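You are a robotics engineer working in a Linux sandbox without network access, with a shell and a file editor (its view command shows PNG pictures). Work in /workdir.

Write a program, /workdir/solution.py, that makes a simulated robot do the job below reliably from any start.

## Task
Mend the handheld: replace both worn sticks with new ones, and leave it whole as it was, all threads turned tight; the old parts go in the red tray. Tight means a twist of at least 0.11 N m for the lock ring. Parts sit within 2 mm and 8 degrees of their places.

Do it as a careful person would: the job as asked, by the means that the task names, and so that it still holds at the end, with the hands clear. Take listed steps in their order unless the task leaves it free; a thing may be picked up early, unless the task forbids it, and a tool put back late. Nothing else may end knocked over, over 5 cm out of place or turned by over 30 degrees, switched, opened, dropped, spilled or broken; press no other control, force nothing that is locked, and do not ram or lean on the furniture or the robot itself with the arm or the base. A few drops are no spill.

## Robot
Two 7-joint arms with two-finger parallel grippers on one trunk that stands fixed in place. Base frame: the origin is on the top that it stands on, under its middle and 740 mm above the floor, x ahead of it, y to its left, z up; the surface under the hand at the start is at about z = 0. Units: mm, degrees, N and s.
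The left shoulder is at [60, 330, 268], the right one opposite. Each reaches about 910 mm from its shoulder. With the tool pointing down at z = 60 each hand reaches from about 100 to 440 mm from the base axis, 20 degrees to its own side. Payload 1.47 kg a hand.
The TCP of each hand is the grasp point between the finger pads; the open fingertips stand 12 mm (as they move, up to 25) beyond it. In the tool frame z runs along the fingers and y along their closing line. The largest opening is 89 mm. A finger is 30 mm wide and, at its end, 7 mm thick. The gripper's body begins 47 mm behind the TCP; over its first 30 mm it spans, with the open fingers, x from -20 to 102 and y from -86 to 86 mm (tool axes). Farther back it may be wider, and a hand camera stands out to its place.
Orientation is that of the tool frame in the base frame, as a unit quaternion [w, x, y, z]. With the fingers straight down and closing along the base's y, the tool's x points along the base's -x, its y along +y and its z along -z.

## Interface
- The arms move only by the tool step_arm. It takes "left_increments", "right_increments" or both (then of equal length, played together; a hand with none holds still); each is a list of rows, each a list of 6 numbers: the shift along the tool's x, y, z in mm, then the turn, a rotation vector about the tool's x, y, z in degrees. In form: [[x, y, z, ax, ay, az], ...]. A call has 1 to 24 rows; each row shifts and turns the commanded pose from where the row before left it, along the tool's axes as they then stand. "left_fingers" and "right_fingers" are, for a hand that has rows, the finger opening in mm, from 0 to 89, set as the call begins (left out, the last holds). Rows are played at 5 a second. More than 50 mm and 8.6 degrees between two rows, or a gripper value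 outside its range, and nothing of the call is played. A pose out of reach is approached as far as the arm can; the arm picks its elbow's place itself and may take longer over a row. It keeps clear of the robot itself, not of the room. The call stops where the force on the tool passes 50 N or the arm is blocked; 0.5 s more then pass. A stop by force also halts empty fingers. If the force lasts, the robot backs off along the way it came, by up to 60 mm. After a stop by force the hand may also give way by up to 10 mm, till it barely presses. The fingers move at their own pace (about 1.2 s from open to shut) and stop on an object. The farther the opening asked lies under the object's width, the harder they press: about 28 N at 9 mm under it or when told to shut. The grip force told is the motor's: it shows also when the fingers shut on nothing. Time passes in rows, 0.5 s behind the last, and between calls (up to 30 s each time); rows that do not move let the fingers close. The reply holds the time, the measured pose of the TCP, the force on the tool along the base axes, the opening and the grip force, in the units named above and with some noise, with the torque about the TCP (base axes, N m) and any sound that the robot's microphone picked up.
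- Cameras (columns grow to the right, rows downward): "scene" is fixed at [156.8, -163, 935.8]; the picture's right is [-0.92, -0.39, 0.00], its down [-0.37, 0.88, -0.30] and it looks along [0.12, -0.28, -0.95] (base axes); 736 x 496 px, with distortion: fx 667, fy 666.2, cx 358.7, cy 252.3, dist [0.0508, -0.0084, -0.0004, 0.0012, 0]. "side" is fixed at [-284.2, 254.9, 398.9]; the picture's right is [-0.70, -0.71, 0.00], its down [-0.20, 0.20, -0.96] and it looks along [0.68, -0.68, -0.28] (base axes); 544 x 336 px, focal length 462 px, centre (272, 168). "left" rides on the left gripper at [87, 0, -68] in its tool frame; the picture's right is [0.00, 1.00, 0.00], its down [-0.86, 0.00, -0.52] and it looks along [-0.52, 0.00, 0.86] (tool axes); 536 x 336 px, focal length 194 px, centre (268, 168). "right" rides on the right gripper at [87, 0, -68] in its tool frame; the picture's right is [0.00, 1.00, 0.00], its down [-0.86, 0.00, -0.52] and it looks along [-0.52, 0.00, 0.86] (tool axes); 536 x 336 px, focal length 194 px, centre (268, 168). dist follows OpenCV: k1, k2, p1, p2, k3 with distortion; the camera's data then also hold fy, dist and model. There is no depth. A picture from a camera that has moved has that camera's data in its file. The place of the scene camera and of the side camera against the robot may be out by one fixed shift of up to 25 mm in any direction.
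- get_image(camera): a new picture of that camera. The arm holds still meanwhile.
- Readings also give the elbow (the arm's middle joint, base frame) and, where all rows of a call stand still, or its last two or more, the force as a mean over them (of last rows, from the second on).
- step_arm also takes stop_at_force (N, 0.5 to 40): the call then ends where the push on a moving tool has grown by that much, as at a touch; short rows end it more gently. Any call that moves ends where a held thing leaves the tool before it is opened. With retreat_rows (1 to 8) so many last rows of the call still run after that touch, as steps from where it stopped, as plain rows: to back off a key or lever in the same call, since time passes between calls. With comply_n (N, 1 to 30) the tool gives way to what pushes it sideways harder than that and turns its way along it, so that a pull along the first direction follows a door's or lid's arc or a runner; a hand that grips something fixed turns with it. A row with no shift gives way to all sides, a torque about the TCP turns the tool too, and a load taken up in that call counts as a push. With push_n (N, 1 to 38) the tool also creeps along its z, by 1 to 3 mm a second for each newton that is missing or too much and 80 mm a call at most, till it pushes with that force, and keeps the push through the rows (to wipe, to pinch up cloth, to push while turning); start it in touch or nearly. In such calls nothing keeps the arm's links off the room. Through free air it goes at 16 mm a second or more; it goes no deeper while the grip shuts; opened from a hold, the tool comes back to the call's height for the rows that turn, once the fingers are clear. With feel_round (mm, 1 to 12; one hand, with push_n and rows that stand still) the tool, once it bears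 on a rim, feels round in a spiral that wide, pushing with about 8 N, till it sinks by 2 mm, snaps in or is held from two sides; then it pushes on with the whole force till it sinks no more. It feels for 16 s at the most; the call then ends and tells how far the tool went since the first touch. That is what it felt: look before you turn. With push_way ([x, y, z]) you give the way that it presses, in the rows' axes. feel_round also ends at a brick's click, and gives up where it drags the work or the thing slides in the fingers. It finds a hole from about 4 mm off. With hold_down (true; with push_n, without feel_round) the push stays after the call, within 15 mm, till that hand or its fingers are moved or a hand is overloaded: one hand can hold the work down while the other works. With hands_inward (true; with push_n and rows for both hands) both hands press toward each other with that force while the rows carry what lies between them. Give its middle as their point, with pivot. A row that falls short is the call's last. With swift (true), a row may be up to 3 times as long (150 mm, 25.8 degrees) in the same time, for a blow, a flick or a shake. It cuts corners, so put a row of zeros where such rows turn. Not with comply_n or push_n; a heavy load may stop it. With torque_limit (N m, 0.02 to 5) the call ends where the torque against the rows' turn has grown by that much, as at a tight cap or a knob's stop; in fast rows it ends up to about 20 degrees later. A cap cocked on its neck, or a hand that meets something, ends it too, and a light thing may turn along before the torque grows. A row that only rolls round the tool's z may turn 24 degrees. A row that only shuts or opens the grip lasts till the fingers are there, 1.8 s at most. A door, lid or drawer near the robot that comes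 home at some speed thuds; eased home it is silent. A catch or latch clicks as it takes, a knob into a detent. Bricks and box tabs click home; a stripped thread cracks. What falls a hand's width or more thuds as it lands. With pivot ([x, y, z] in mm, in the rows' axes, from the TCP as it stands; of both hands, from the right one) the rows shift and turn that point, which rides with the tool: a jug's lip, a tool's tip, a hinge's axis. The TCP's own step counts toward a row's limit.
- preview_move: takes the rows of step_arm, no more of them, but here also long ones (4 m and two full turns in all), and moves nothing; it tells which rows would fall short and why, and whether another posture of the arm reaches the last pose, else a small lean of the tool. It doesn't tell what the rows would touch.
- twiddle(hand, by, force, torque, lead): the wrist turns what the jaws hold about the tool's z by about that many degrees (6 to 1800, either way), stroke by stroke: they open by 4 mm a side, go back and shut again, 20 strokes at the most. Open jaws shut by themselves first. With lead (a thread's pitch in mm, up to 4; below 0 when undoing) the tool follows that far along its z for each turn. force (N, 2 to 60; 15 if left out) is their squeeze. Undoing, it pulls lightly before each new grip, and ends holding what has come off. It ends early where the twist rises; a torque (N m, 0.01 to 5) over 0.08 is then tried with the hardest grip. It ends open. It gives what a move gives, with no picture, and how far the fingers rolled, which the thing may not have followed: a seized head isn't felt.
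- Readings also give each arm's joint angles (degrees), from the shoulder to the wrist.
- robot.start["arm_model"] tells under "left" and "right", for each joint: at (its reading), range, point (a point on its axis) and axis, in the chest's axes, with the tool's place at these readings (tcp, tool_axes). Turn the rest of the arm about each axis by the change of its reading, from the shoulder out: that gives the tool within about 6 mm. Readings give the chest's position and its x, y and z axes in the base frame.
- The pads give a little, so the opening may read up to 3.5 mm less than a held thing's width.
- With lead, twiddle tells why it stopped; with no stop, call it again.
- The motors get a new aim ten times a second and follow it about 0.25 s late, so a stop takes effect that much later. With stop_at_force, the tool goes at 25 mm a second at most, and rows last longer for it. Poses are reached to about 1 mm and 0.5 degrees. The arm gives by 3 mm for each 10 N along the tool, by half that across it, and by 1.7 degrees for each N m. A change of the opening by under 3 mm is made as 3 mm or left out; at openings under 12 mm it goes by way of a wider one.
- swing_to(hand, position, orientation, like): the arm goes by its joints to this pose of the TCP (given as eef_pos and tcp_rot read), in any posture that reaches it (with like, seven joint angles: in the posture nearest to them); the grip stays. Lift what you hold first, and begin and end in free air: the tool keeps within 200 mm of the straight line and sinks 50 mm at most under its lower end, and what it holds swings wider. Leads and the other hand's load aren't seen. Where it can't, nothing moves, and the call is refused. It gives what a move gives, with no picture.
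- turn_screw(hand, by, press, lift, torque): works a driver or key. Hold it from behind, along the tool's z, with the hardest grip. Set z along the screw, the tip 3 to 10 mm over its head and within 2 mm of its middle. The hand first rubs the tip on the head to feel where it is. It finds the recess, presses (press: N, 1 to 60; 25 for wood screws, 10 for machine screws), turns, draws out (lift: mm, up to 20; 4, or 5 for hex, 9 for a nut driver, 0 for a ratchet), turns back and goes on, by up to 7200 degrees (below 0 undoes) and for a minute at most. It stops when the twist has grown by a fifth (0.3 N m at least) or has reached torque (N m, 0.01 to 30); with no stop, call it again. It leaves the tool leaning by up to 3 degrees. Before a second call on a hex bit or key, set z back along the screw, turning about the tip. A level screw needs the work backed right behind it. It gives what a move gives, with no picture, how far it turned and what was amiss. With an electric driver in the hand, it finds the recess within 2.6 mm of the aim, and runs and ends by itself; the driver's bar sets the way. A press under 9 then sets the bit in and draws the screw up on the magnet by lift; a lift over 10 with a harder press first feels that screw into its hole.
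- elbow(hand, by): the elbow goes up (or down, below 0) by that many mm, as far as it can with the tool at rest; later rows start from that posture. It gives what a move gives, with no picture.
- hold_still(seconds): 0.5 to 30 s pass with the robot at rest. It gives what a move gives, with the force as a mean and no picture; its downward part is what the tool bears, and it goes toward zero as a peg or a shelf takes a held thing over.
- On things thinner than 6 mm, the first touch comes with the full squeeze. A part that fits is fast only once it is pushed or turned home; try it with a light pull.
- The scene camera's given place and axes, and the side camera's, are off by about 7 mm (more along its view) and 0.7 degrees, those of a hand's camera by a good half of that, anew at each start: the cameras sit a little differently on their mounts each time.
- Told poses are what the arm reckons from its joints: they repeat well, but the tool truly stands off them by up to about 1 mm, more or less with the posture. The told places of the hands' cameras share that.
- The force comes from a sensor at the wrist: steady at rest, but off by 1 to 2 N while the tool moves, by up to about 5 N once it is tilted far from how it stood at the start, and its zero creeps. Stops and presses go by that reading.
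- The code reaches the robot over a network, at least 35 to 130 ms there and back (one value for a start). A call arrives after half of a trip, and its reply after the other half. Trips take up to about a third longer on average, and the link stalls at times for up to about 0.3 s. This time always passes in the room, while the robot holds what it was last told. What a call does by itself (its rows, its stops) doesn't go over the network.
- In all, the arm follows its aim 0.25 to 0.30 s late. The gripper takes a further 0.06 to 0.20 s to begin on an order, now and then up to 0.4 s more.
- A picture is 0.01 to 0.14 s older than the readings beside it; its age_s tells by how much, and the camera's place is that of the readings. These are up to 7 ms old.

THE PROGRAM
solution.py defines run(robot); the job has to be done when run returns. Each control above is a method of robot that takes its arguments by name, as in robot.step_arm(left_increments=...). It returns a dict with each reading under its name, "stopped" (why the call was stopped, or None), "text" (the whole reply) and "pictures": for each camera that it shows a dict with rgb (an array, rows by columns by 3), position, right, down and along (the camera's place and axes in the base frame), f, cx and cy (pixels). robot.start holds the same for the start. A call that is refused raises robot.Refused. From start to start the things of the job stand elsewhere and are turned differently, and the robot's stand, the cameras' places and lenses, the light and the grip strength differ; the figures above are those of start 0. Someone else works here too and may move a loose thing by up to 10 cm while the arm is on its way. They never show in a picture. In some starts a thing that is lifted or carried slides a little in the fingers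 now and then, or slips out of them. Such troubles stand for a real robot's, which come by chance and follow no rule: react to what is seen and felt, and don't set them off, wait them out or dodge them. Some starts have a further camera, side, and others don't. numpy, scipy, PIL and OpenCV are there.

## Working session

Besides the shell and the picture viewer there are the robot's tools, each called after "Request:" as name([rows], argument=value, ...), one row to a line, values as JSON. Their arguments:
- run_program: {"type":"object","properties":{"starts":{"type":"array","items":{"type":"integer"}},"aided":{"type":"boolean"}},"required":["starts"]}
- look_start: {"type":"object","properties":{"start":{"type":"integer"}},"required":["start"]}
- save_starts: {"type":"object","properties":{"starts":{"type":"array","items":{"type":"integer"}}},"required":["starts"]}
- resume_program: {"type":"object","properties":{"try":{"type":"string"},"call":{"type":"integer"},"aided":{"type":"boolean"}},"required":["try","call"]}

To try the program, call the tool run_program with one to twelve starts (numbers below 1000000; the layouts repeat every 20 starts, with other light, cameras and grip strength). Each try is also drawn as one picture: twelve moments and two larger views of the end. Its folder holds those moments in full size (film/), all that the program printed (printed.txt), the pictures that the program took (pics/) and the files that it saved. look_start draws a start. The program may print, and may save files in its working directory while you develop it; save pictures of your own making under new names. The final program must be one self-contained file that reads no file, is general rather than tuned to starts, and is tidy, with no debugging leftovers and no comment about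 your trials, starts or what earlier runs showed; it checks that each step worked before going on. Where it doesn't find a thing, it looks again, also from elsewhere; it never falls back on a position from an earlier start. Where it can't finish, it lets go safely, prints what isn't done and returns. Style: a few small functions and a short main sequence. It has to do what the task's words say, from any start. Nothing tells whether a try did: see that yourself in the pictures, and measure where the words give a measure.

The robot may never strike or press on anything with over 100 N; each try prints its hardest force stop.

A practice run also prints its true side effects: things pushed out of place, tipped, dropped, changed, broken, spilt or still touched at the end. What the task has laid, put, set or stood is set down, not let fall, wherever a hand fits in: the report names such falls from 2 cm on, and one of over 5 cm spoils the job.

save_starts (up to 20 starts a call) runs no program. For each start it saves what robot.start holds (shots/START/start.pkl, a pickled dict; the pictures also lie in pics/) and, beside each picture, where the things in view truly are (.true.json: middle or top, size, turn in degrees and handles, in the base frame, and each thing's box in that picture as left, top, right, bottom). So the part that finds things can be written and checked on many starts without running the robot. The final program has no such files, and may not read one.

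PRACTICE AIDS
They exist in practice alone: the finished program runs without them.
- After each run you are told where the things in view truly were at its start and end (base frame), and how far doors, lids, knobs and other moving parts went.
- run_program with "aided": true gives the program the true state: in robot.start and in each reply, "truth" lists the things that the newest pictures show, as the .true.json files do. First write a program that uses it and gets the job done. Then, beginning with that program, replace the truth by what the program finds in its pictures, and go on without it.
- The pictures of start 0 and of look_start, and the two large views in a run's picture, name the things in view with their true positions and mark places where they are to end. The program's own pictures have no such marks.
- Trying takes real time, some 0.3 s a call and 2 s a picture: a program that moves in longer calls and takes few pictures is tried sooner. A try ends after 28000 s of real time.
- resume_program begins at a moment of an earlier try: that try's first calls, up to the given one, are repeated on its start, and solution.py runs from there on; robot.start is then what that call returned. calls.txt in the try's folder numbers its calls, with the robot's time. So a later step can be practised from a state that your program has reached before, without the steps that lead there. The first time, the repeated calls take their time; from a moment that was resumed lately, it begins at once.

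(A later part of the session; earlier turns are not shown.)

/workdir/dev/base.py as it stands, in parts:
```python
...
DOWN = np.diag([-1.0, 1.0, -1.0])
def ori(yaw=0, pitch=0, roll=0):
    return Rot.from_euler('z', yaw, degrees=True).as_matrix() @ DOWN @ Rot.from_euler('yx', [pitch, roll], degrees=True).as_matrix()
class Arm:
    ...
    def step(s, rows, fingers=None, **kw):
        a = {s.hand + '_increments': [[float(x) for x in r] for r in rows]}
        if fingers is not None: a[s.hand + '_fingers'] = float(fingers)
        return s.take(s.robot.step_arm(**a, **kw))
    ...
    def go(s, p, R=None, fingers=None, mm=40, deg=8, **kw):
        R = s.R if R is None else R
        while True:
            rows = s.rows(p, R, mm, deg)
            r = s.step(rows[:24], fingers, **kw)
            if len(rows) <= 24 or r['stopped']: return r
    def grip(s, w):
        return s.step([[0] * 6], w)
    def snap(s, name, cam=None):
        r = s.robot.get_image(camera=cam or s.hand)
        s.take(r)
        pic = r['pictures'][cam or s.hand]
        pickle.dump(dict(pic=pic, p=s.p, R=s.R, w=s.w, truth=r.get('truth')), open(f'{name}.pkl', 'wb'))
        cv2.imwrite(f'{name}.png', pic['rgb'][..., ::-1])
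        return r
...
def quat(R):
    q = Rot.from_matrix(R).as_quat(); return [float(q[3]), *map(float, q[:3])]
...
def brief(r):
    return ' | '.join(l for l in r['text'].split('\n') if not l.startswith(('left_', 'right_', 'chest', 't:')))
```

```bash
cd /workdir; ls; ls dev runs; cat dev/base.py; cat dev/plan.py
```

```text
dev
pics
runs
shots
solution.py
start0
v
dev:
base.py
e1.py
e2.py
e3.py
e4.py
e5.py
e6.py
e7.py
e8.py
k1.py
k2.py
k3.py
kin.py
mont.py
ortho.py
plan.py
tplan.py

runs:
002_start1
003_start11
003_start13
004_start0
004_start11
004_start13
007_start11
007_start33
008_start11
009_start11
009_start13
010_start11
011_start11
012_start11
import numpy as np, cv2, pickle, time
from scipy.spatial.transform import Rotation as Rot
np.set_printoptions(precision=2, suppress=True, linewidth=200)
DOWN = np.diag([-1.0, 1.0, -1.0])
def ori(yaw=0, pitch=0, roll=0):
    return Rot.from_euler('z', yaw, degrees=True).as_matrix() @ DOWN @ Rot.from_euler('yx', [pitch, roll], degrees=True).as_matrix()
class Arm:
    def __init__(s, robot, hand='right'):
        s.robot, s.hand = robot, hand
        s.n = 0
        s.take(robot.start)
    def take(s, r):
        s.r = r; h = s.hand
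        if h + '_eef_pos' in r:
            s.p = np.array(r[h + '_eef_pos'], float)
            q = r[h + '_tcp_rot']
            s.R = Rot.from_quat([*q[1:], q[0]]).as_matrix()
            s.f = np.array(r[h + '_ft_force']); s.tq = np.array(r[h + '_ft_torque'])
            s.w = r[h + '_grip_width']; s.gf = r[h + '_grip_force']; s.j = np.array(r[h + '_joint angles'])
        return r
    def show(s, tag=''):
        e = Rot.from_matrix(s.R @ DOWN.T).as_euler('zyx', degrees=True)
        print(f"{tag:14s} t={s.r.get('t')} p={s.p} e={e} f={s.f} tq={np.round(s.tq*1000)} w={s.w} gf={s.gf} j={s.j} stop={s.r.get('stopped')}")
    def step(s, rows, fingers=None, **kw):
        a = {s.hand + '_increments': [[float(x) for x in r] for r in rows]}
        if fingers is not None: a[s.hand + '_fingers'] = float(fingers)
        return s.take(s.robot.step_arm(**a, **kw))
    def rows(s, p, R=None, mm=40, deg=8):
        R = s.R if R is None else R
        d = np.array(p, float) - s.p
        rv = Rot.from_matrix(s.R.T @ R).as_rotvec()
        n = int(max(1, np.ceil(np.linalg.norm(d) / mm), np.ceil(np.degrees(np.linalg.norm(rv)) / deg)))
        return [[*((s.R @ Rot.from_rotvec(rv * i / n).as_matrix()).T @ d / n), *np.degrees(rv / n)] for i in range(n)]
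    def go(s, p, R=None, fingers=None, mm=40, deg=8, **kw):
        R = s.R if R is None else R
        while True:
            rows = s.rows(p, R, mm, deg)
            r = s.step(rows[:24], fingers, **kw)
            if len(rows) <= 24 or r['stopped']: return r
    def grip(s, w):
        return s.step([[0] * 6], w)
    def snap(s, name, cam=None):
        r = s.robot.get_image(camera=cam or s.hand)
        s.take(r)
        pic = r['pictures'][cam or s.hand]
        pickle.dump(dict(pic=pic, p=s.p, R=s.R, w=s.w, truth=r.get('truth')), open(f'{name}.pkl', 'wb'))
        cv2.imwrite(f'{name}.png', pic['rgb'][..., ::-1])
        return r
def things(r, name):
    t = r['truth']
    t = t['things'] if isinstance(t, dict) else t
    return sorted([x for x in t if x['name'] == name], key=lambda x: x.get('centre', x.get('top'))[1])
def rodr(a, t):
    K = np.array([[0,-a[2],a[1]],[a[2],0,-a[0]],[-a[1],a[0],0]])
    return np.eye(3)+np.sin(t)*K+(1-np.cos(t))*K@K
def quat(R):
    q = Rot.from_matrix(R).as_quat(); return [float(q[3]), *map(float, q[:3])]
def swing(a, p, R, like=None):
    kw = {} if like is None else dict(like=[float(x) for x in like])
    return a.take(a.robot.swing_to(hand=a.hand, position=[float(x) for x in p], orientation=quat(R), **kw))
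def brief(r):
    return ' | '.join(l for l in r['text'].split('\n') if not l.startswith(('left_', 'right_', 'chest', 't:')))
WORK_POSTURE = np.array([110.0, 35.0, -122.0, 138.0, -148.0, -68.0, -30.0])
HAND_BALLS = np.array([[0, 0, -140, 55], [0, 60, -55, 35], [0, -60, -55, 35], [87, 0, -68, 30], [0, 25, 5, 25], [0, -25, 5, 25]], float)

def forward(start, q):
    """Joint points, TCP and tool axes of the right arm for each row of joint angles."""
    model, chest = start['arm_model']['right'], np.array(start['chest position'])
    turn, shift, points = np.tile(np.eye(3), (len(q), 1, 1)), np.tile(chest, (len(q), 1)), []
    for i, (point, axis) in enumerate(zip(np.array(model['point']), np.array(model['axis']))):
        points.append(turn @ point + shift)
        turn = turn @ Rot.from_rotvec(np.outer(q[:, i] - model['at'][i], axis), degrees=True).as_matrix()
        shift = points[-1] - turn @ point
    return np.stack(points, 1), turn @ model['tcp'] + shift, turn @ np.array(model['tool_axes']).T

def off_segment(points, a, b):
    t = np.clip(((points - a) * (b - a)).sum(-1) / ((b - a) ** 2).sum(-1), 0, 1)
    return np.linalg.norm(points - a - t[..., None] * (b - a), axis=-1)

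def clearances(start, q):
    joints, tcp, axes = forward(start, q)
    shoulder, elbow, wrist = joints[:, 1:2], joints[:, 3:4], joints[:, 4:5]
    hand = tcp[:, None] + HAND_BALLS[:, :3] @ axes.transpose(0, 2, 1)
    balls = np.concatenate([elbow, (elbow + wrist) / 2, wrist, hand], 1)
    radii = np.r_[135, 110, 100, HAND_BALLS[:, 3]]
    x, y, z = balls.transpose(2, 0, 1)
    leaflet = np.maximum(z - 270, 0.81 * (355 - x) + 0.59 * z)
    trunk = off_segment(balls, np.array([20.0, 0, 0]), np.array([-120.0, 0, 900])) - 15
    room = np.stack([y + 495, 120 - y, 645 - x, z - 90, leaflet, trunk], 1) - radii
    own = np.minimum(off_segment(hand, shoulder, joints[:, 2:3]), off_segment(hand, shoulder, shoulder * [1, 1, 0])) 
    own = np.minimum(own, np.linalg.norm(hand - shoulder, axis=-1) - 20)
    return np.hstack([room.reshape(len(q), -1), own - 70 - radii[3:]])

def plan_posture(start, q0, rng):
    limits = np.array(start['arm_model']['right']['range'])
    least = np.minimum(clearances(start, q0[None])[0] - 3, 15)
    best, score = None, -np.inf
    vias = np.linspace(q0, WORK_POSTURE, 5)
    for k in range(1500):
        trial = vias.copy()
        trial[1:-1] = np.clip(trial[1:-1] + rng.normal(0, rng.choice([4, 15, 40]), (3, 7)) * (rng.random((3, 7)) < 0.3) * (k > 0), limits[:, 0] + 10, limits[:, 1] - 10)
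        path = np.concatenate([np.linspace(a, b, 12) for a, b in zip(trial, trial[1:])])
        short = np.maximum(least - clearances(start, path), 0)
        value = -short.max(1).sum() - short.max() * 10 - 0.02 * np.linalg.norm(np.diff(trial, axis=0), axis=1).sum()
        if value > score: vias, score, worst = trial, value, short.max()
    return vias, worst
```

```bash
cd /workdir; cat dev/e4.py; cat dev/e8.py; cat dev/tplan.py; cat dev/ortho.py; cat runs/012_start11/calls.txt | tail -30
```

```text
def to_work(a):
    robot = a.robot
    l = Arm(robot, 'left')
    l.go([l.p[0] - 30, l.p[1], 350]); l.go([330, 300, 350]); l.show('left')
    a.grip(58)
    vias, worst = plan_posture(robot.start, a.j, np.random.default_rng(0))
    _, tcps, axes = forward(robot.start, vias)
    for q, p, R in list(zip(vias, tcps, axes))[1:]:
        r = swing(a, p, R, q); a.show('via'); print(q, brief(r))
def run(robot):
    a = Arm(robot)
    rings = [np.array(t['centre']) for t in things(robot.start, 'lock ring')]
    to_work(a)
    a.snap('ov')
    a.go([300, -280, 180], ori(-90)); a.show('y-90'); a.snap('ov90')
    for i, c in enumerate(rings):
        a.go([c[0] + 40, c[1], 110], ori(-90), fingers=60); a.show('pre')
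        a.go([c[0] + 40, c[1], 110], ori(-175)); a.show('pre'); a.snap(f'ring{i}_hi')
        a.go([c[0], c[1], 90], ori(-175)); a.show('pre')
        r = a.go([c[0], c[1], 55]); a.show('low'); print(brief(r)); a.snap(f'ring{i}_lo')
        for sg in (1, -1):
            r = robot.preview_move(right_increments=[[0, 0, 0, 0, 0, 10 * sg]] * 24); print(sg, r['text'][:60], r['text'][-200:])
        a.go([c[0], c[1], 90])
        a.go([c[0] + 40, c[1], 110])
        a.go([c[0] + 40, c[1], 110], ori(-90)); a.show('back')
    print(brief(a.r))
def short(a, tag):
    e = Rot.from_matrix(a.R @ DOWN.T).as_euler('zyx', degrees=True)
    t = [x for x in a.r.get('truth', []) if x['name'] == 'lock ring' and x['centre'][1] < -300]
    print(f"{tag:7s} t={a.r['t']} p={a.p} e={e} f={a.f} tq={np.round(a.tq*100).astype(int)} w={a.w} gf={a.gf} {(a.r['stopped'] or '')[:70]}", [(x['centre'], x['yaw'], x['tilt'], x['foot_top_z']) for x in t])
def run(robot):
    a = Arm(robot); a.take(robot.hold_still(seconds=0.5)); short(a, 'start')
    c = np.array([192, -389, 33.])
    a.go([c[0], c[1], 54.5], ori(-200), mm=5); short(a, 'down')
    for k in range(3): a.take(robot.hold_still(seconds=0.5)); short(a, 'hold')
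    a.step([[0]*6]); short(a, 'zero')
    a.step([[0, 0, 0, 0, 0, 15]] * 3, 52); short(a, 'wind')
    a.snap('s')
    for k in range(6):
        a.grip(30); short(a, 'shut')
        a.step([[0, 0, -0.1, 0, 0, -15]] * 6); short(a, 'turn')
        a.grip(52)
        a.step([[0, 0, 0, 0, 0, 22.5]] * 4); short(a, 'back')
    a.snap('e')
import pickle,time,glob,sys
exec(open('dev/base.py').read()); exec(open('dev/plan.py').read())
st=pickle.load(open('shots/0/start.pkl','rb'))
J,t,R=forward(st,WORK_POSTURE[None]); print(J[0,3],J[0,4],t,R, clearances(st,WORK_POSTURE[None]).min())
for s in map(int,sys.argv[1:]):
    st=pickle.load(open(f'shots/{s}/start.pkl','rb'))
    t0=time.time(); v,w=plan_posture(st,np.array(st['right_joint angles']),np.random.default_rng(0))
    print(s,round(w,1),round(time.time()-t0,1),np.linalg.norm(np.diff(v,axis=0),axis=1).sum().round(), v[1:-1].round().tolist())
import numpy as np, cv2, pickle, sys
def project(pic, P):
    d = np.asarray(P, float) - pic['position']
    z = d @ pic['along']; x = d @ pic['right'] / z; y = d @ pic['down'] / z
    if pic.get('dist') is not None:
        k1,k2,p1,p2,k3 = pic['dist']; r2=x*x+y*y; g=1+k1*r2+k2*r2**2+k3*r2**3
        x,y = x*g+2*p1*x*y+p2*(r2+2*x*x), y*g+p1*(r2+2*y*y)+2*p2*x*y
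    u = pic['cx'] + pic['f']*x; v = pic['cy'] + pic.get('fy',pic['f'])*y
    return np.stack([np.where(z>1,u,-1e4), v], -1)
def ortho(pic, x0, x1, y0, y1, z, res=1.0):
    xs = np.arange(x1, x0, -res); ys = np.arange(y1, y0, -res)
    X, Y = np.meshgrid(xs, ys, indexing='ij')
    uv = project(pic, np.stack([X, Y, np.full_like(X, z)], -1)).astype(np.float32) - 0.5
    return cv2.remap(np.ascontiguousarray(pic['rgb'][..., ::-1]), uv[..., 0], uv[..., 1], cv2.INTER_CUBIC)
if __name__=='__main__':
    sys.path.insert(0,'dev'); from mont import mont
    ims=[]
    for s,c in [(1,'right'),(0,'right'),(13,'right'),(11,'scene'),(13,'scene'),(8,'scene')]:
        pic=pickle.load(open(f'shots/{s}/start.pkl','rb'))['pictures'][c]
        im=ortho(pic,-100,800,-700,100,0,1.6)
        for x in range(-100,800,100):
            r=int((800-x)/1.6); cv2.line(im,(0,r),(1000,r),(255,255,0),1); cv2.putText(im,str(x),(0,r-2),0,.4,(0,0,255))
        for y in range(-700,100,100):
            r=int((100-y)/1.6); cv2.line(im,(r,0),(r,1000),(255,255,0),1); cv2.putText(im,str(y),(r+2,10),0,.4,(0,0,255))
        ims.append(im)
    mont(ims,'v/a.png',3,1)
41 68.2 s hold_still
42 69.3 s hold_still
43 70.1 s step_arm
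44 71.3 s step_arm
45 71.4 s get_image
46 72.9 s step_arm
47 74.7 s step_arm
48 75.9 s step_arm
49 77.3 s step_arm
50 78.6 s step_arm
51 80.4 s step_arm
52 81.6 s step_arm
53 83.1 s step_arm
54 84.3 s step_arm
55 86.1 s step_arm
56 87.7 s step_arm
57 89.1 s step_arm
58 90.4 s step_arm
59 92.2 s step_arm
60 93.2 s step_arm
61 95.0 s step_arm
62 96.5 s step_arm
63 98.3 s step_arm
64 99.5 s step_arm
65 101.0 s step_arm
66 102.4 s step_arm
67 104.2 s step_arm
68 105.5 s step_arm
69 106.9 s step_arm
70 107.0 s get_image
```

```bash
cd /workdir; ls runs/012_start11 runs/012_start11/* runs/009_start11 runs/002_start1 runs/004_start0 | head -150; cat runs/012_start11/printed.txt | cut -c1-250 | tail -20; cat shots/0/pics/*right*.true.json | head -c 3000
```

```text
runs/012_start11/calls.txt
runs/012_start11/e.pkl
runs/012_start11/e.png
runs/012_start11/film.png
runs/012_start11/printed.txt
runs/012_start11/s.pkl
runs/012_start11/s.png
runs/012_start11/solution.py

runs/002_start1:
calls.txt
film
film.png
leaf0.pkl
leaf0.png
leaf1.pkl
leaf1.png
leaf2.pkl
leaf2.png
new_hi.pkl
new_hi.png
new_lo.pkl
new_lo.png
new_top.pkl
new_top.png
new_y90.pkl
new_y90.png
new_ym90.pkl
new_ym90.png
ov.pkl
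ov.png
pics
printed.txt
ring0_hi.pkl
ring0_hi.png
ring0_lo.pkl
ring0_lo.png
ring0_top.pkl
ring0_top.png
ring1_hi.pkl
ring1_hi.png
ring1_lo.pkl
ring1_lo.png
ring1_top.pkl
ring1_top.png
shut.pkl
shut.png
solution.py
w44.pkl
w44.png

runs/004_start0:
calls.txt
film
film.png
ov.pkl
ov.png
ov90.pkl
ov90.png
pics
printed.txt
ring0_hi.pkl
ring0_hi.png
ring0_lo.pkl
ring0_lo.png
ring1_hi.pkl
ring1_hi.png
ring1_lo.pkl
ring1_lo.png
sc0.pkl
sc0.png
sc0_lo.pkl
sc0_lo.png
sc1_lo.pkl
sc1_lo.png
solution.py

runs/009_start11:
calls.txt
film
film.png
ov.pkl
ov.png
ov90.pkl
ov90.png
pics
printed.txt
ring0_hi.pkl
ring0_hi.png
ring0_lo.pkl
ring0_lo.png
ring1_hi.pkl
ring1_hi.png
ring1_lo.pkl
ring1_lo.png
solution.py

runs/012_start11:
calls.txt
e.pkl
e.png
film
film.png
pics
printed.txt
s.pkl
s.png
solution.py

runs/012_start11/film:
00_62s.png
01_68s.png
02_68s.png
03_75s.png
04_80s.png
05_86s.png
06_86s.png
07_92s.png
08_98s.png
09_104s.png
10_104s.png
11_107s.png

runs/012_start11/pics:
060_right.json
060_right.png
091_right.json
091_right.png
zero    t=70.1 p=[ 191.4 -388.6   55.3] e=[159.96  -0.19  -0.27] f=[ 0.3 -0.1  0.3] tq=[1 4 0] w=56.0 gf=0.1  [([192.0, -389.0, 33.0], -90.0, 0, [27.0, 38.0])]
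wind    t=71.3 p=[ 192.  -388.9   55.1] e=[114.49  -0.14  -0.63] f=[ 0.1  0.1 -0.1] tq=[-1  1  1] w=52.0 gf=0.1  [([192.0, -389.0, 33.0], -90.0, 0, [27.0, 38.0])]
shut    t=72.9 p=[ 192.1 -388.9   55.1] e=[114.65  -0.2   -0.54] f=[0.2 0.4 0.3] tq=[0 0 0] w=43.5 gf=24.7  [([192.0, -389.0, 33.0], -90.0, 0, [27.0, 38.0])]
turn    t=74.7 p=[ 191.9 -389.1   55.5] e=[-155.04   -0.14   -0.09] f=[-0.6 -0.2  0.2] tq=[ 0 -1  0] w=43.5 gf=25.0  [([192.0, -389.0, 33.0], 0.0, 0, [28.0, 39.0])]
back    t=77.3 p=[ 192.1 -389.1   55. ] e=[114.59   0.02  -0.67] f=[-0.2 -0.2 -0.3] tq=[ 3 -3  1] w=51.5 gf=0.2  [([192.0, -389.0, 33.0], 0.0, 0, [28.0, 39.0])]
shut    t=78.6 p=[ 191.4 -388.8   55.4] e=[114.75  -0.52  -0.47] f=[-0.3  0.6  0.4] tq=[ 1 -4 -1] w=43.5 gf=25.1  [([192.0, -389.0, 33.0], 0.0, 0, [28.0, 39.0])]
turn    t=80.4 p=[ 191.6 -389.2   55.9] e=[-154.93   -0.16   -0.2 ] f=[-0.1 -0.6  0.2] tq=[ 3  5 -2] w=43.5 gf=25.0  [([192.0, -389.0, 33.0], 91.0, 0, [28.0, 39.0])]
back    t=83.1 p=[ 191.8 -389.6   56.3] e=[114.65  -0.13  -0.22] f=[ 0.2 -0.6  0. ] tq=[ 8  4 -2] w=51.5 gf=0.0  [([192.0, -389.0, 33.0], 91.0, 0, [28.0, 39.0])]
shut    t=84.3 p=[ 191.6 -389.3   56.3] e=[114.75  -0.1   -0.06] f=[0.5 0.2 0.5] tq=[ 4  5 -1] w=43.5 gf=24.8  [([192.0, -389.0, 33.0], 91.0, 0, [28.0, 39.0])]
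turn    t=86.1 p=[ 191.4 -389.3   56.6] e=[-154.93   -0.25   -0.06] f=[0.  0.6 0.4] tq=[ 6 -1 -1] w=43.5 gf=24.9  [([191.0, -389.0, 34.0], -179.0, 0, [28.0, 39.0])]
back    t=89.1 p=[ 191.5 -389.3   57.1] e=[114.59  -0.14  -0.63] f=[ 0.2 -0.2 -0.1] tq=[3 3 0] w=51.5 gf=0.1  [([191.0, -389.0, 34.0], -179.0, 0, [28.0, 39.0])]
shut    t=90.4 p=[ 191.7 -389.2   57.1] e=[114.75  -0.14  -0.63] f=[0.2 0.  0.2] tq=[ 3  0 -2] w=43.5 gf=25.2  [([192.0, -389.0, 34.0], -179.0, 0, [28.0, 39.0])]
turn    t=92.2 p=[ 191.5 -389.2   57.5] e=[-155.04   -0.14   -0.09] f=[-0.4 -0.1  0.4] tq=[ 3  2 -2] w=43.5 gf=25.0  [([192.0, -389.0, 34.0], -89.0, 0, [29.0, 40.0])]
back    t=95.0 p=[ 191.8 -388.9   57.3] e=[114.81  -0.01  -0.41] f=[ 0.1  0.1 -0.2] tq=[1 1 0] w=51.5 gf=0.2  [([191.0, -389.0, 34.0], -89.0, 0, [29.0, 40.0])]
shut    t=96.5 p=[ 191.7 -388.9   57.4] e=[114.91  -0.01  -0.41] f=[-0.4  0.1  0.4] tq=[ 2 -2 -1] w=43.5 gf=24.5  [([192.0, -389.0, 34.0], -89.0, 0, [29.0, 40.0])]
turn    t=98.3 p=[ 191.4 -389.3   57.7] e=[-155.04   -0.25   -0.06] f=[ 0.2 -0.6  0.1] tq=[3 4 2] w=43.5 gf=24.7  [([192.0, -389.0, 35.0], 1.0, 0, [29.0, 40.0])]
back    t=101.0 p=[ 191.4 -389.2   58.2] e=[114.65  -0.36  -0.5 ] f=[-0.1 -0.2 -0.1] tq=[ 4 -2  0] w=51.5 gf=0.0  [([192.0, -389.0, 35.0], 1.0, 0, [29.0, 40.0])]
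shut    t=102.4 p=[ 191.4 -389.2   58.2] e=[114.75  -0.26  -0.44] f=[-0.3  0.   0.3] tq=[ 5 -2 -1] w=43.5 gf=24.9  [([192.0, -389.0, 35.0], 1.0, 0, [29.0, 40.0])]
turn    t=104.2 p=[ 191.4 -389.2   58.4] e=[-154.93   -0.25   -0.06] f=[ 0.4 -0.7  0.1] tq=[7 2 1] w=43.5 gf=25.0  [([191.0, -389.0, 35.0], 92.0, 0, [29.0, 41.0])]
back    t=106.9 p=[ 191.6 -388.7   57.9] e=[114.75   0.03  -0.25] f=[0.2 0.3 0.1] tq=[-1  4  1] w=52.5 gf=0.0  [([191.0, -389.0, 35.0], 92.0, 0, [29.0, 40.0])]
{"time_s": 0.0, "things": [{"name": "new stick", "centre": [344.0, -170.0, 22.0], "size": [29.0, 25.0, 36.0], "yaw": -70.0, "tilt": 0, "foot_top_z": [4.0, 41.0], "box": [353, 132, 371, 148]}, {"name": "new stick", "centre": [363.0, -220.0, 22.0], "size": [29.0, 25.0, 36.0], "yaw": -70.0, "tilt": 0, "foot_top_z": [4.0, 41.0], "box": [329, 139, 345, 155]}, {"name": "lock ring", "centre": [242.0, -221.0, 33.0], "size": [44.0, 44.0, 11.0], "yaw": -90.0, "tilt": 0, "foot_top_z": [27.0, 38.0], "box": [338, 77, 364, 103]}, {"name": "lock ring", "centre": [242.0, -389.0, 33.0], "size": [44.0, 44.0, 11.0], "yaw": -90.0, "tilt": 0, "foot_top_z": [27.0, 38.0], "box": [248, 77, 272, 103]}, {"name": "worn stick", "centre": [240.0, -221.0, 32.0], "size": [29.0, 25.0, 36.0], "yaw": -90.0, "tilt": 0, "foot_top_z": [14.0, 51.0], "box": [346, 84, 361, 97]}, {"name": "worn stick", "centre": [240.0, -389.0, 32.0], "size": [29.0, 25.0, 36.0], "yaw": -90.0, "tilt": 0, "foot_top_z": [14.0, 51.0], "box": [254, 84, 266, 97]}, {"name": "red tray", "top": [378.0, -414.0, 4.0], "size": [110.0, 68.0], "yaw": -91.0}, {"name": "drift logger", "centre": [438.0, 52.0, 33.0], "size": [144.0, 76.0, 66.0], "yaw": -90.0, "tilt": 0, "foot_top_z": [0.0, 66.0], "box": [406, 159, 502, 200]}, {"name": "blue plug", "centre": [320.0, -54.0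, 6.0], "size": [12.0, 12.0, 49.0], "yaw": -180.0, "tilt": 90, "foot_top_z": [-1.0, 13.0], "box": [404, 124, 428, 129]}, {"name": "wiring chart", "centre": [586.0, 135.0, 133.0], "size": [420.0, 193.0, 265.0], "yaw": -90.0, "tilt": 0, "foot_top_z": [0.0, 265.0], "box": [370, 189, 536, 336]}, {"name": "green tray", "centre": [355.0, -194.0, 6.0], "size": [116.0, 70.0, 12.0], "yaw": -70.0, "tilt": 0, "foot_top_z": [0.0, 12.0], "box": [319, 119, 376, 162]}, {"name": "red plug", "centre": [277.0, -54.0, 6.0], "size": [12.0, 12.0, 49.0], "yaw": -180.0, "tilt": 90, "foot_top_z": [-1.0, 13.0], "box": [412, 104, 437, 109]}, {"name": "yellow plug", "centre": [234.0, -54.0, 6.0], "size": [12.0, 12.0, 49.0], "yaw": -180.0, "tilt": 90, "foot_top_z": [-1.0, 13.0], "box": [420, 80, 447, 87]}, {"name": "stick jig", "centre": [438.0, 218.0, 45.0], "size": [144.0, 76.0, 89.0], "yaw": -90.0, "tilt": 0, "foot_top_z": [0.0, 89.0], "box": [484, 159, 536, 200]}, {"name": "handheld", "centre": [230.0, -305.0, 20.0], "size": [230.0, 94.0, 24.0], "yaw": -90.0, "tilt": 0, "foot_top_z": [8.0, 32.0], "box": [242, 53, 372, 109]}, {"name": "leaflet", "centre": [568.0, -347.0, 133.0], "size": [420.0, 193.0, 265.0], "yaw": -88.0, "tilt": 0, "foot_top_z": [0.0, 265.0], "box": [169, 181, 379, 336]}]}
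```

View /workdir/start0/pics/000_scene.png

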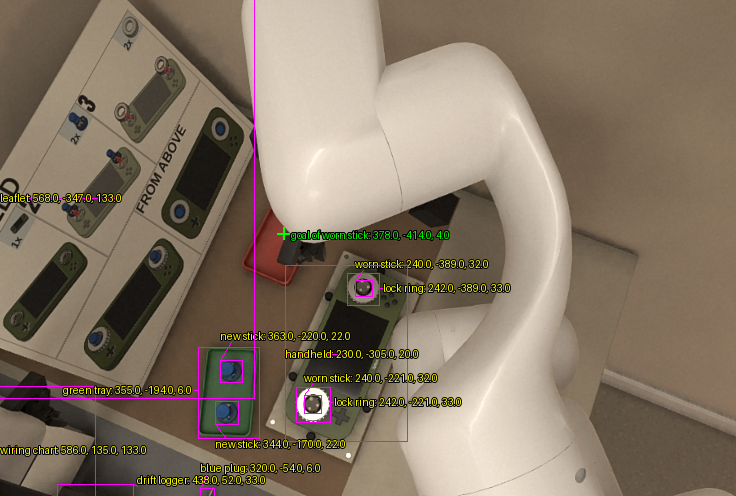

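```bash
cd /workdir; python3 - <<'E'
s=open('dev/base.py').read()
s=s.replace("""        s.take(robot.start)
    def take""","""        s.take(robot.start)
        if 'right_eef_pos' not in robot.start: s.take(robot.hold_still(seconds=0.5))
        s.sync()
    def sync(s):
        s.cp, s.cR = s.p.copy(), s.R.copy()
    def take""")
s=s.replace("""        return s.take(s.robot.step_arm(**a, **kw))
""","""        r = s.take(s.robot.step_arm(**a, **kw))
        for row in rows:
            s.cp = s.cp + s.cR @ np.array(row[:3], float); s.cR = s.cR @ Rot.from_rotvec(np.array(row[3:], float), degrees=True).as_matrix()
        if r['stopped'] or 'push_n' in kw or 'comply_n' in kw: s.sync()
        return r
""")
s=s.replace("""        R = s.R if R is None else R
        d = np.array(p, float) - s.p
        rv = Rot.from_matrix(s.R.T @ R).as_rotvec()""","""        R = s.cR if R is None else R
        d = np.array(p, float) - s.cp
        rv = Rot.from_matrix(s.cR.T @ R).as_rotvec()""")
s=s.replace("((s.R @ Rot.from_rotvec(rv * i / n)","((s.cR @ Rot.from_rotvec(rv * i / n)")
s=s.replace("""**kw):
        R = s.R if R is None else R
        while True:""","""**kw):
        R = s.cR if R is None else R
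        while True:""")
s=s.replace("""    return a.take(a.robot.swing_to(hand=a.hand, position=[float(x) for x in p], orientation=quat(R), **kw))""","""    r = a.take(a.robot.swing_to(hand=a.hand, position=[float(x) for x in p], orientation=quat(R), **kw))
    a.cp, a.cR = np.array(p, float), R
    return r""")
s+='''
def short(a, tag, names=('lock ring',), near=None):
    e = Rot.from_matrix(a.R @ DOWN.T).as_euler('zyx', degrees=True)
    t = [x for x in a.r.get('truth', []) if x['name'] in names and np.hypot(*(np.array(x['centre'][:2]) - a.p[:2])) < 40]
    print(f"{tag:7s} t={a.r.get('t')} p={a.p} e={e} f={a.f} tq={np.round(a.tq*100).astype(int)} w={a.w} gf={a.gf} {(a.r['stopped'] or '')[:90]}", [(x['name'][:4], x['centre'], x['yaw'], x['tilt'], x['foot_top_z']) for x in t])
'''
open('dev/base.py','w').write(s)
E
cat > dev/e9.py <<'E'
def run(robot):
    a = Arm(robot); short(a, 'start')
    for k in range(14):
        a.grip(30); short(a, 'shut')
        a.step([[0, 0, -0.06, 0, 0, -15]] * 6); short(a, 'turn')
        f0 = a.f[2]
        a.step([[0, 0, -1, 0, 0, 0]] * 2 + [[0]*6]*2); short(a, 'pull'); print(brief(a.r)[:200])
        if abs(a.f[2] - f0) < 1.5: break
        a.step([[0, 0, 1, 0, 0, 0]] * 2)
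        a.grip(52)
        a.step([[0, 0, 0, 0, 0, 22.5]] * 4)
    a.step([[0, 0, -3, 0, 0, 0]] * 10, stop_at_force=6); short(a, 'lift')
    a.snap('e')
E
cat dev/base.py dev/plan.py dev/e9.py > solution.py
```

```text
(no output)
```

Request:
resume_program(try="012_start11", call=69, aided=true)

```text
start 11: the program ran to its end; ended at 123 s after 11 calls; force stops 0; side effects: hh ring1 is still touched; picture: runs/013_start11/film.png
truly, at the start (base frame, mm): new stick middle [295.0, -164.0, 22.0], turned -86.0 degrees; new stick middle [299.0, -218.0, 22.0], turned -86.0 degrees; lock ring middle [192.0, -221.0, 33.0], turned -90.0 degrees; lock ring middle [192.0, -389.0, 33.0], turned -90.0 degrees; worn stick middle [190.0, -221.0, 32.0], turned -90.0 degrees; worn stick middle [190.0, -389.0, 32.0], turned -90.0 degrees; red tray top [301.0, -410.0, 4.0], turned -90.0 degrees; leaflet middle [464.0, -340.0, 133.0], turned -88.0 degrees; wiring chart middle [536.0, 135.0, 133.0], turned -90.0 degrees; drift logger middle [388.0, 52.0, 33.0], turned -90.0 degrees; stick jig middle [388.0, 218.0, 45.0], turned -90.0 degrees; blue plug middle [270.0, -55.0, 6.0], turned -180.0 degrees; red plug middle [227.0, -55.0, 6.0], turned -180.0 degrees; green tray middle [299.0, -191.0, 6.0], turned -86.0 degrees; red tray middle [301.0, -410.0, 9.0], turned -90.0 degrees; yellow plug middle [184.0, -55.0, 6.0], turned -180.0 degrees
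truly, at the end (base frame, mm): new stick middle [295.0, -164.0, 22.0], turned -86.0 degrees; new stick middle [299.0, -218.0, 22.0], turned -86.0 degrees; lock ring middle [192.0, -221.0, 33.0], turned -90.0 degrees; lock ring middle [191.0, -389.0, 68.0], turned -88.0 degrees; worn stick middle [189.0, -221.0, 32.0], turned -90.0 degrees; worn stick middle [189.0, -389.0, 32.0], turned -90.0 degrees; red tray top [301.0, -410.0, 4.0], turned -90.0 degrees; handheld middle [180.0, -305.0, 20.0], turned -90.0 degrees; red tray middle [301.0, -410.0, 9.0], turned -90.0 degrees; green tray middle [299.0, -191.0, 6.0], turned -86.0 degrees; leaflet middle [464.0, -340.0, 133.0], turned -88.0 degrees; stick jig middle [388.0, 218.0, 45.0], turned -90.0 degrees; yellow plug middle [184.0, -55.0, 6.0], turned -180.0 degrees; red plug middle [227.0, -55.0, 6.0], turned -180.0 degrees; green plug middle [141.0, -55.0, 6.0], turned -180.0 degrees; blue plug middle [270.0, -55.0, 6.0], turned -180.0 degrees
start   t=106.9 p=[ 191.7 -388.8   57.9] e=[114.65  -0.03  -0.16] f=[0.2 0.3 0.1] tq=[-1  4  1] w=52.5 gf=0.0  [('lock', [191.0, -389.0, 35.0], 92.0, 0, [29.0, 40.0])]
shut    t=108.1 p=[ 191.7 -388.6   59. ] e=[114.75  -0.13  -0.22] f=[-0.2 -0.2  0.3] tq=[ 8  0 -2] w=43.5 gf=25.1  [('lock', [192.0, -389.0, 35.0], 92.0, 0, [29.0, 40.0])]
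turn    t=109.9 p=[ 191.4 -388.9   59.4] e=[-155.18   -0.16   -0.2 ] f=[0.4 0.4 0.5] tq=[ 7 -1  0] w=43.5 gf=24.8  [('lock', [192.0, -389.0, 35.0], -178.0, 0, [30.0, 41.0])]
pull    t=111.3 p=[ 191.4 -388.9   60. ] e=[-155.29   -0.16   -0.2 ] f=[ 0.  -0.3 -2.2] tq=[0 0 0] w=43.5 gf=24.6  [('lock', [192.0, -389.0, 36.0], -178.0, 0, [30.0, 42.0])]
right joints allow a turn about the tool's z of: [120.0, -30.0]
shut    t=116.5 p=[ 191.6 -389.3   59.2] e=[114.91  -0.52  -0.47] f=[0.5 0.1 0.3] tq=[ 4  4 -2] w=43.5 gf=24.6  [('lock', [191.0, -389.0, 35.0], -178.0, 0, [30.0, 41.0])]
turn    t=118.4 p=[ 192.1 -389.    59.6] e=[-154.93   -0.16   -0.2 ] f=[ 0.2 -0.1  0.3] tq=[ 0  4 -1] w=43.5 gf=24.9  [('lock', [192.0, -389.0, 36.0], -88.0, 0, [30.0, 41.0])]
pull    t=119.9 p=[ 191.8 -388.6   61.6] e=[-155.04   -0.11    0.02] f=[0.3 0.1 0. ] tq=[0 5 0] w=43.5 gf=24.8  [('lock', [191.0, -389.0, 38.0], -88.0, 0, [32.0, 43.0])]
right joints allow a turn about the tool's z of: [120.0, -30.0]
lift    t=122.5 p=[ 191.4 -388.9   91.6] e=[-155.04   -0.14   -0.09] f=[ 0.1 -0.4 -0.3] tq=[ 6  2 -1] w=43.5 gf=24.4  [('lock', [191.0, -389.0, 68.0], -88.0, 0, [62.0, 73.0])]
```

```bash
cd /workdir; cat runs/013_start11/calls.txt | tail -3; cat > dev/e10.py <<'E'
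def run(robot):
    a = Arm(robot); short(a, 'start')
    a.snap('held')
    a.go([290, -300, 92], ori(-120)); a.go([290, -300, 40]); short(a, 'above')
    a.go([290, -300, 22], mm=3, stop_at_force=3); short(a, 'down')
    a.grip(56); short(a, 'open')
    a.go([290, -300, 92]); a.snap('parked')
    a.go([192, -389, 92], ori(-180), fingers=40); a.snap('worn_hi')
    a.go([192, -389, 66]); a.snap('worn_lo'); short(a, 'worn', ['worn stick'])
    a.grip(5); short(a, 'shut', ['worn stick']); a.snap('worn_shut')
    for k in range(12):
        a.step([[0, 0, -1.5, 0, 0, 0]]); short(a, 'pull', ['worn stick'])
    a.go([192, -389, 110]); a.snap('worn_out'); short(a, 'out', ['worn stick'])
    a.go([225, -389, 100]); a.snap('socket1')
    a.go([165, -389, 100]); a.snap('socket2')
    a.go([192, -355, 100]); a.snap('socket3')
E
cat dev/base.py dev/plan.py dev/e10.py > solution.py
```

```text
78 119.9 s step_arm
79 122.5 s step_arm
80 122.6 s get_image
```

Request:
resume_program(try="013_start11", call=79, aided=true)

```text
start 11: the program ran to its end; ended at 150 s after 33 calls; force stops 0; side effects: hh worn1 is still touched; picture: runs/014_start11/film.png
truly, at the start (base frame, mm): new stick middle [295.0, -164.0, 22.0], turned -86.0 degrees; new stick middle [299.0, -218.0, 22.0], turned -86.0 degrees; lock ring middle [192.0, -221.0, 33.0], turned -90.0 degrees; lock ring middle [192.0, -389.0, 33.0], turned -90.0 degrees; worn stick middle [190.0, -221.0, 32.0], turned -90.0 degrees; worn stick middle [190.0, -389.0, 32.0], turned -90.0 degrees; red tray top [301.0, -410.0, 4.0], turned -90.0 degrees; leaflet middle [464.0, -340.0, 133.0], turned -88.0 degrees; wiring chart middle [536.0, 135.0, 133.0], turned -90.0 degrees; drift logger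 middle [388.0, 52.0, 33.0], turned -90.0 degrees; stick jig middle [388.0, 218.0, 45.0], turned -90.0 degrees; blue plug middle [270.0, -55.0, 6.0], turned -180.0 degrees; red plug middle [227.0, -55.0, 6.0], turned -180.0 degrees; green tray middle [299.0, -191.0, 6.0], turned -86.0 degrees; red tray middle [301.0, -410.0, 9.0], turned -90.0 degrees; yellow plug middle [184.0, -55.0, 6.0], turned -180.0 degrees
truly, at the end (base frame, mm): new stick middle [295.0, -164.0, 22.0], turned -86.0 degrees; new stick middle [299.0, -218.0, 22.0], turned -86.0 degrees; lock ring middle [192.0, -222.0, 33.0], turned -90.0 degrees; lock ring middle [290.0, -301.0, 6.0], turned -47.0 degrees; worn stick middle [190.0, -221.0, 32.0], turned -90.0 degrees; worn stick middle [190.0, -357.0, 66.0], turned -90.0 degrees; red tray top [301.0, -410.0, 4.0], turned -90.0 degrees; handheld middle [180.0, -306.0, 20.0], turned -90.0 degrees; red tray middle [301.0, -410.0, 9.0], turned -90.0 degrees; green tray middle [299.0, -191.0, 6.0], turned -86.0 degrees; leaflet middle [464.0, -340.0, 133.0], turned -88.0 degrees; yellow plug middle [184.0, -55.0, 6.0], turned -180.0 degrees; red plug middle [227.0, -55.0, 6.0], turned -180.0 degrees; green plug middle [141.0, -55.0, 6.0], turned -180.0 degrees; blue plug middle [270.0, -55.0, 6.0], turned -180.0 degrees; stick jig middle [388.0, 218.0, 45.0], turned -90.0 degrees
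1  [('worn', [189.0, -389.0, 32.0], -90.0, 0, [14.0, 51.0])]
shut    t=135.8 p=[ 190.9 -388.5   65.9] e=[-179.66   -0.23    0.  ] f=[ 0.2  0.1 -0.1] tq=[7 4 0] w=18.0 gf=25.0  [('worn', [189.0, -390.0, 32.0], -90.0, 0, [14.0, 51.0])]
pull    t=136.7 p=[ 191.2 -389.2   66.8] e=[-179.66   -0.23    0.12] f=[ 0.1  1.  -0.9] tq=[8 6 1] w=18.0 gf=24.9  [('worn', [190.0, -390.0, 33.0], -90.0, 0, [15.0, 52.0])]
pull    t=137.6 p=[ 191.  -389.1   68.9] e=[-179.66   -0.23    0.  ] f=[ 0.   0.8 -0.4] tq=[2 5 0] w=18.0 gf=24.8  [('worn', [190.0, -390.0, 35.0], -90.0, 0, [17.0, 54.0])]
pull    t=138.4 p=[ 191.2 -389.    69.7] e=[-179.66   -0.23    0.  ] f=[-0.1  0.3  0. ] tq=[3 0 0] w=18.0 gf=25.0  [('worn', [190.0, -390.0, 36.0], -90.0, 0, [18.0, 54.0])]
pull    t=139.2 p=[ 191.1 -389.    71.5] e=[-179.66   -0.23    0.  ] f=[ 0.2 -0.1 -0.4] tq=[3 3 0] w=18.0 gf=24.8  [('worn', [190.0, -390.0, 38.0], -90.0, 0, [20.0, 56.0])]
pull    t=140.0 p=[ 191.2 -389.2   72.7] e=[-179.66   -0.23    0.  ] f=[ 0.2  0.  -0.3] tq=[ 0  3 -1] w=18.0 gf=25.0  [('worn', [190.0, -390.0, 39.0], -90.0, 0, [21.0, 57.0])]
pull    t=140.8 p=[ 191.4 -389.1   74.7] e=[-179.66   -0.23    0.  ] f=[ 0.1  0.2 -0.1] tq=[-3  2  0] w=18.0 gf=25.0  [('worn', [190.0, -390.0, 41.0], -90.0, 0, [23.0, 59.0])]
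pull    t=141.7 p=[ 191.3 -389.    75.5] e=[-179.66   -0.23    0.  ] f=[-0.1  0.1 -0.1] tq=[ 0  0 -1] w=18.0 gf=25.0  [('worn', [190.0, -390.0, 42.0], -90.0, 0, [24.0, 60.0])]
pull    t=142.5 p=[ 191.3 -389.5   77.6] e=[-179.66   -0.23   -0.11] f=[ 0.2  0.  -0.4] tq=[ 1  4 -1] w=18.0 gf=24.5  [('worn', [190.0, -390.0, 44.0], -90.0, 0, [26.0, 62.0])]
pull    t=143.3 p=[ 191.4 -389.1   78.8] e=[-179.66   -0.23    0.  ] f=[ 0.2 -0.2 -0.3] tq=[ 4  3 -1] w=18.0 gf=25.4  [('worn', [190.0, -390.0, 45.0], -90.0, 0, [27.0, 64.0])]
pull    t=144.2 p=[ 191.2 -389.    80.9] e=[-179.66   -0.23    0.  ] f=[ 0.4 -0.2 -0.2] tq=[ 2  5 -1] w=18.0 gf=25.3  [('worn', [190.0, -390.0, 47.0], -90.0, 0, [29.0, 66.0])]
pull    t=145.0 p=[ 191.2 -389.3   81.8] e=[-179.66   -0.23    0.  ] f=[0.4 0.1 0.1] tq=[ 0  6 -1] w=18.0 gf=24.5  [('worn', [190.0, -390.0, 48.0], -90.0, 0, [30.0, 66.0])]
pull    t=145.8 p=[ 191.3 -389.2   83.7] e=[-179.66   -0.23    0.  ] f=[ 0.5 -0.1 -0.2] tq=[1 9 0] w=18.0 gf=24.9  [('worn', [190.0, -390.0, 50.0], -90.0, 0, [32.0, 68.0])]
out     t=None p=[ 191.  -388.9  109.2] e=[-179.66   -0.23    0.  ] f=[ 0.1 -0.4 -0.5] tq=[6 1 0] w=18.0 gf=25.4  [('worn', [189.0, -390.0, 76.0], -90.0, 0, [58.0, 94.0])]
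```

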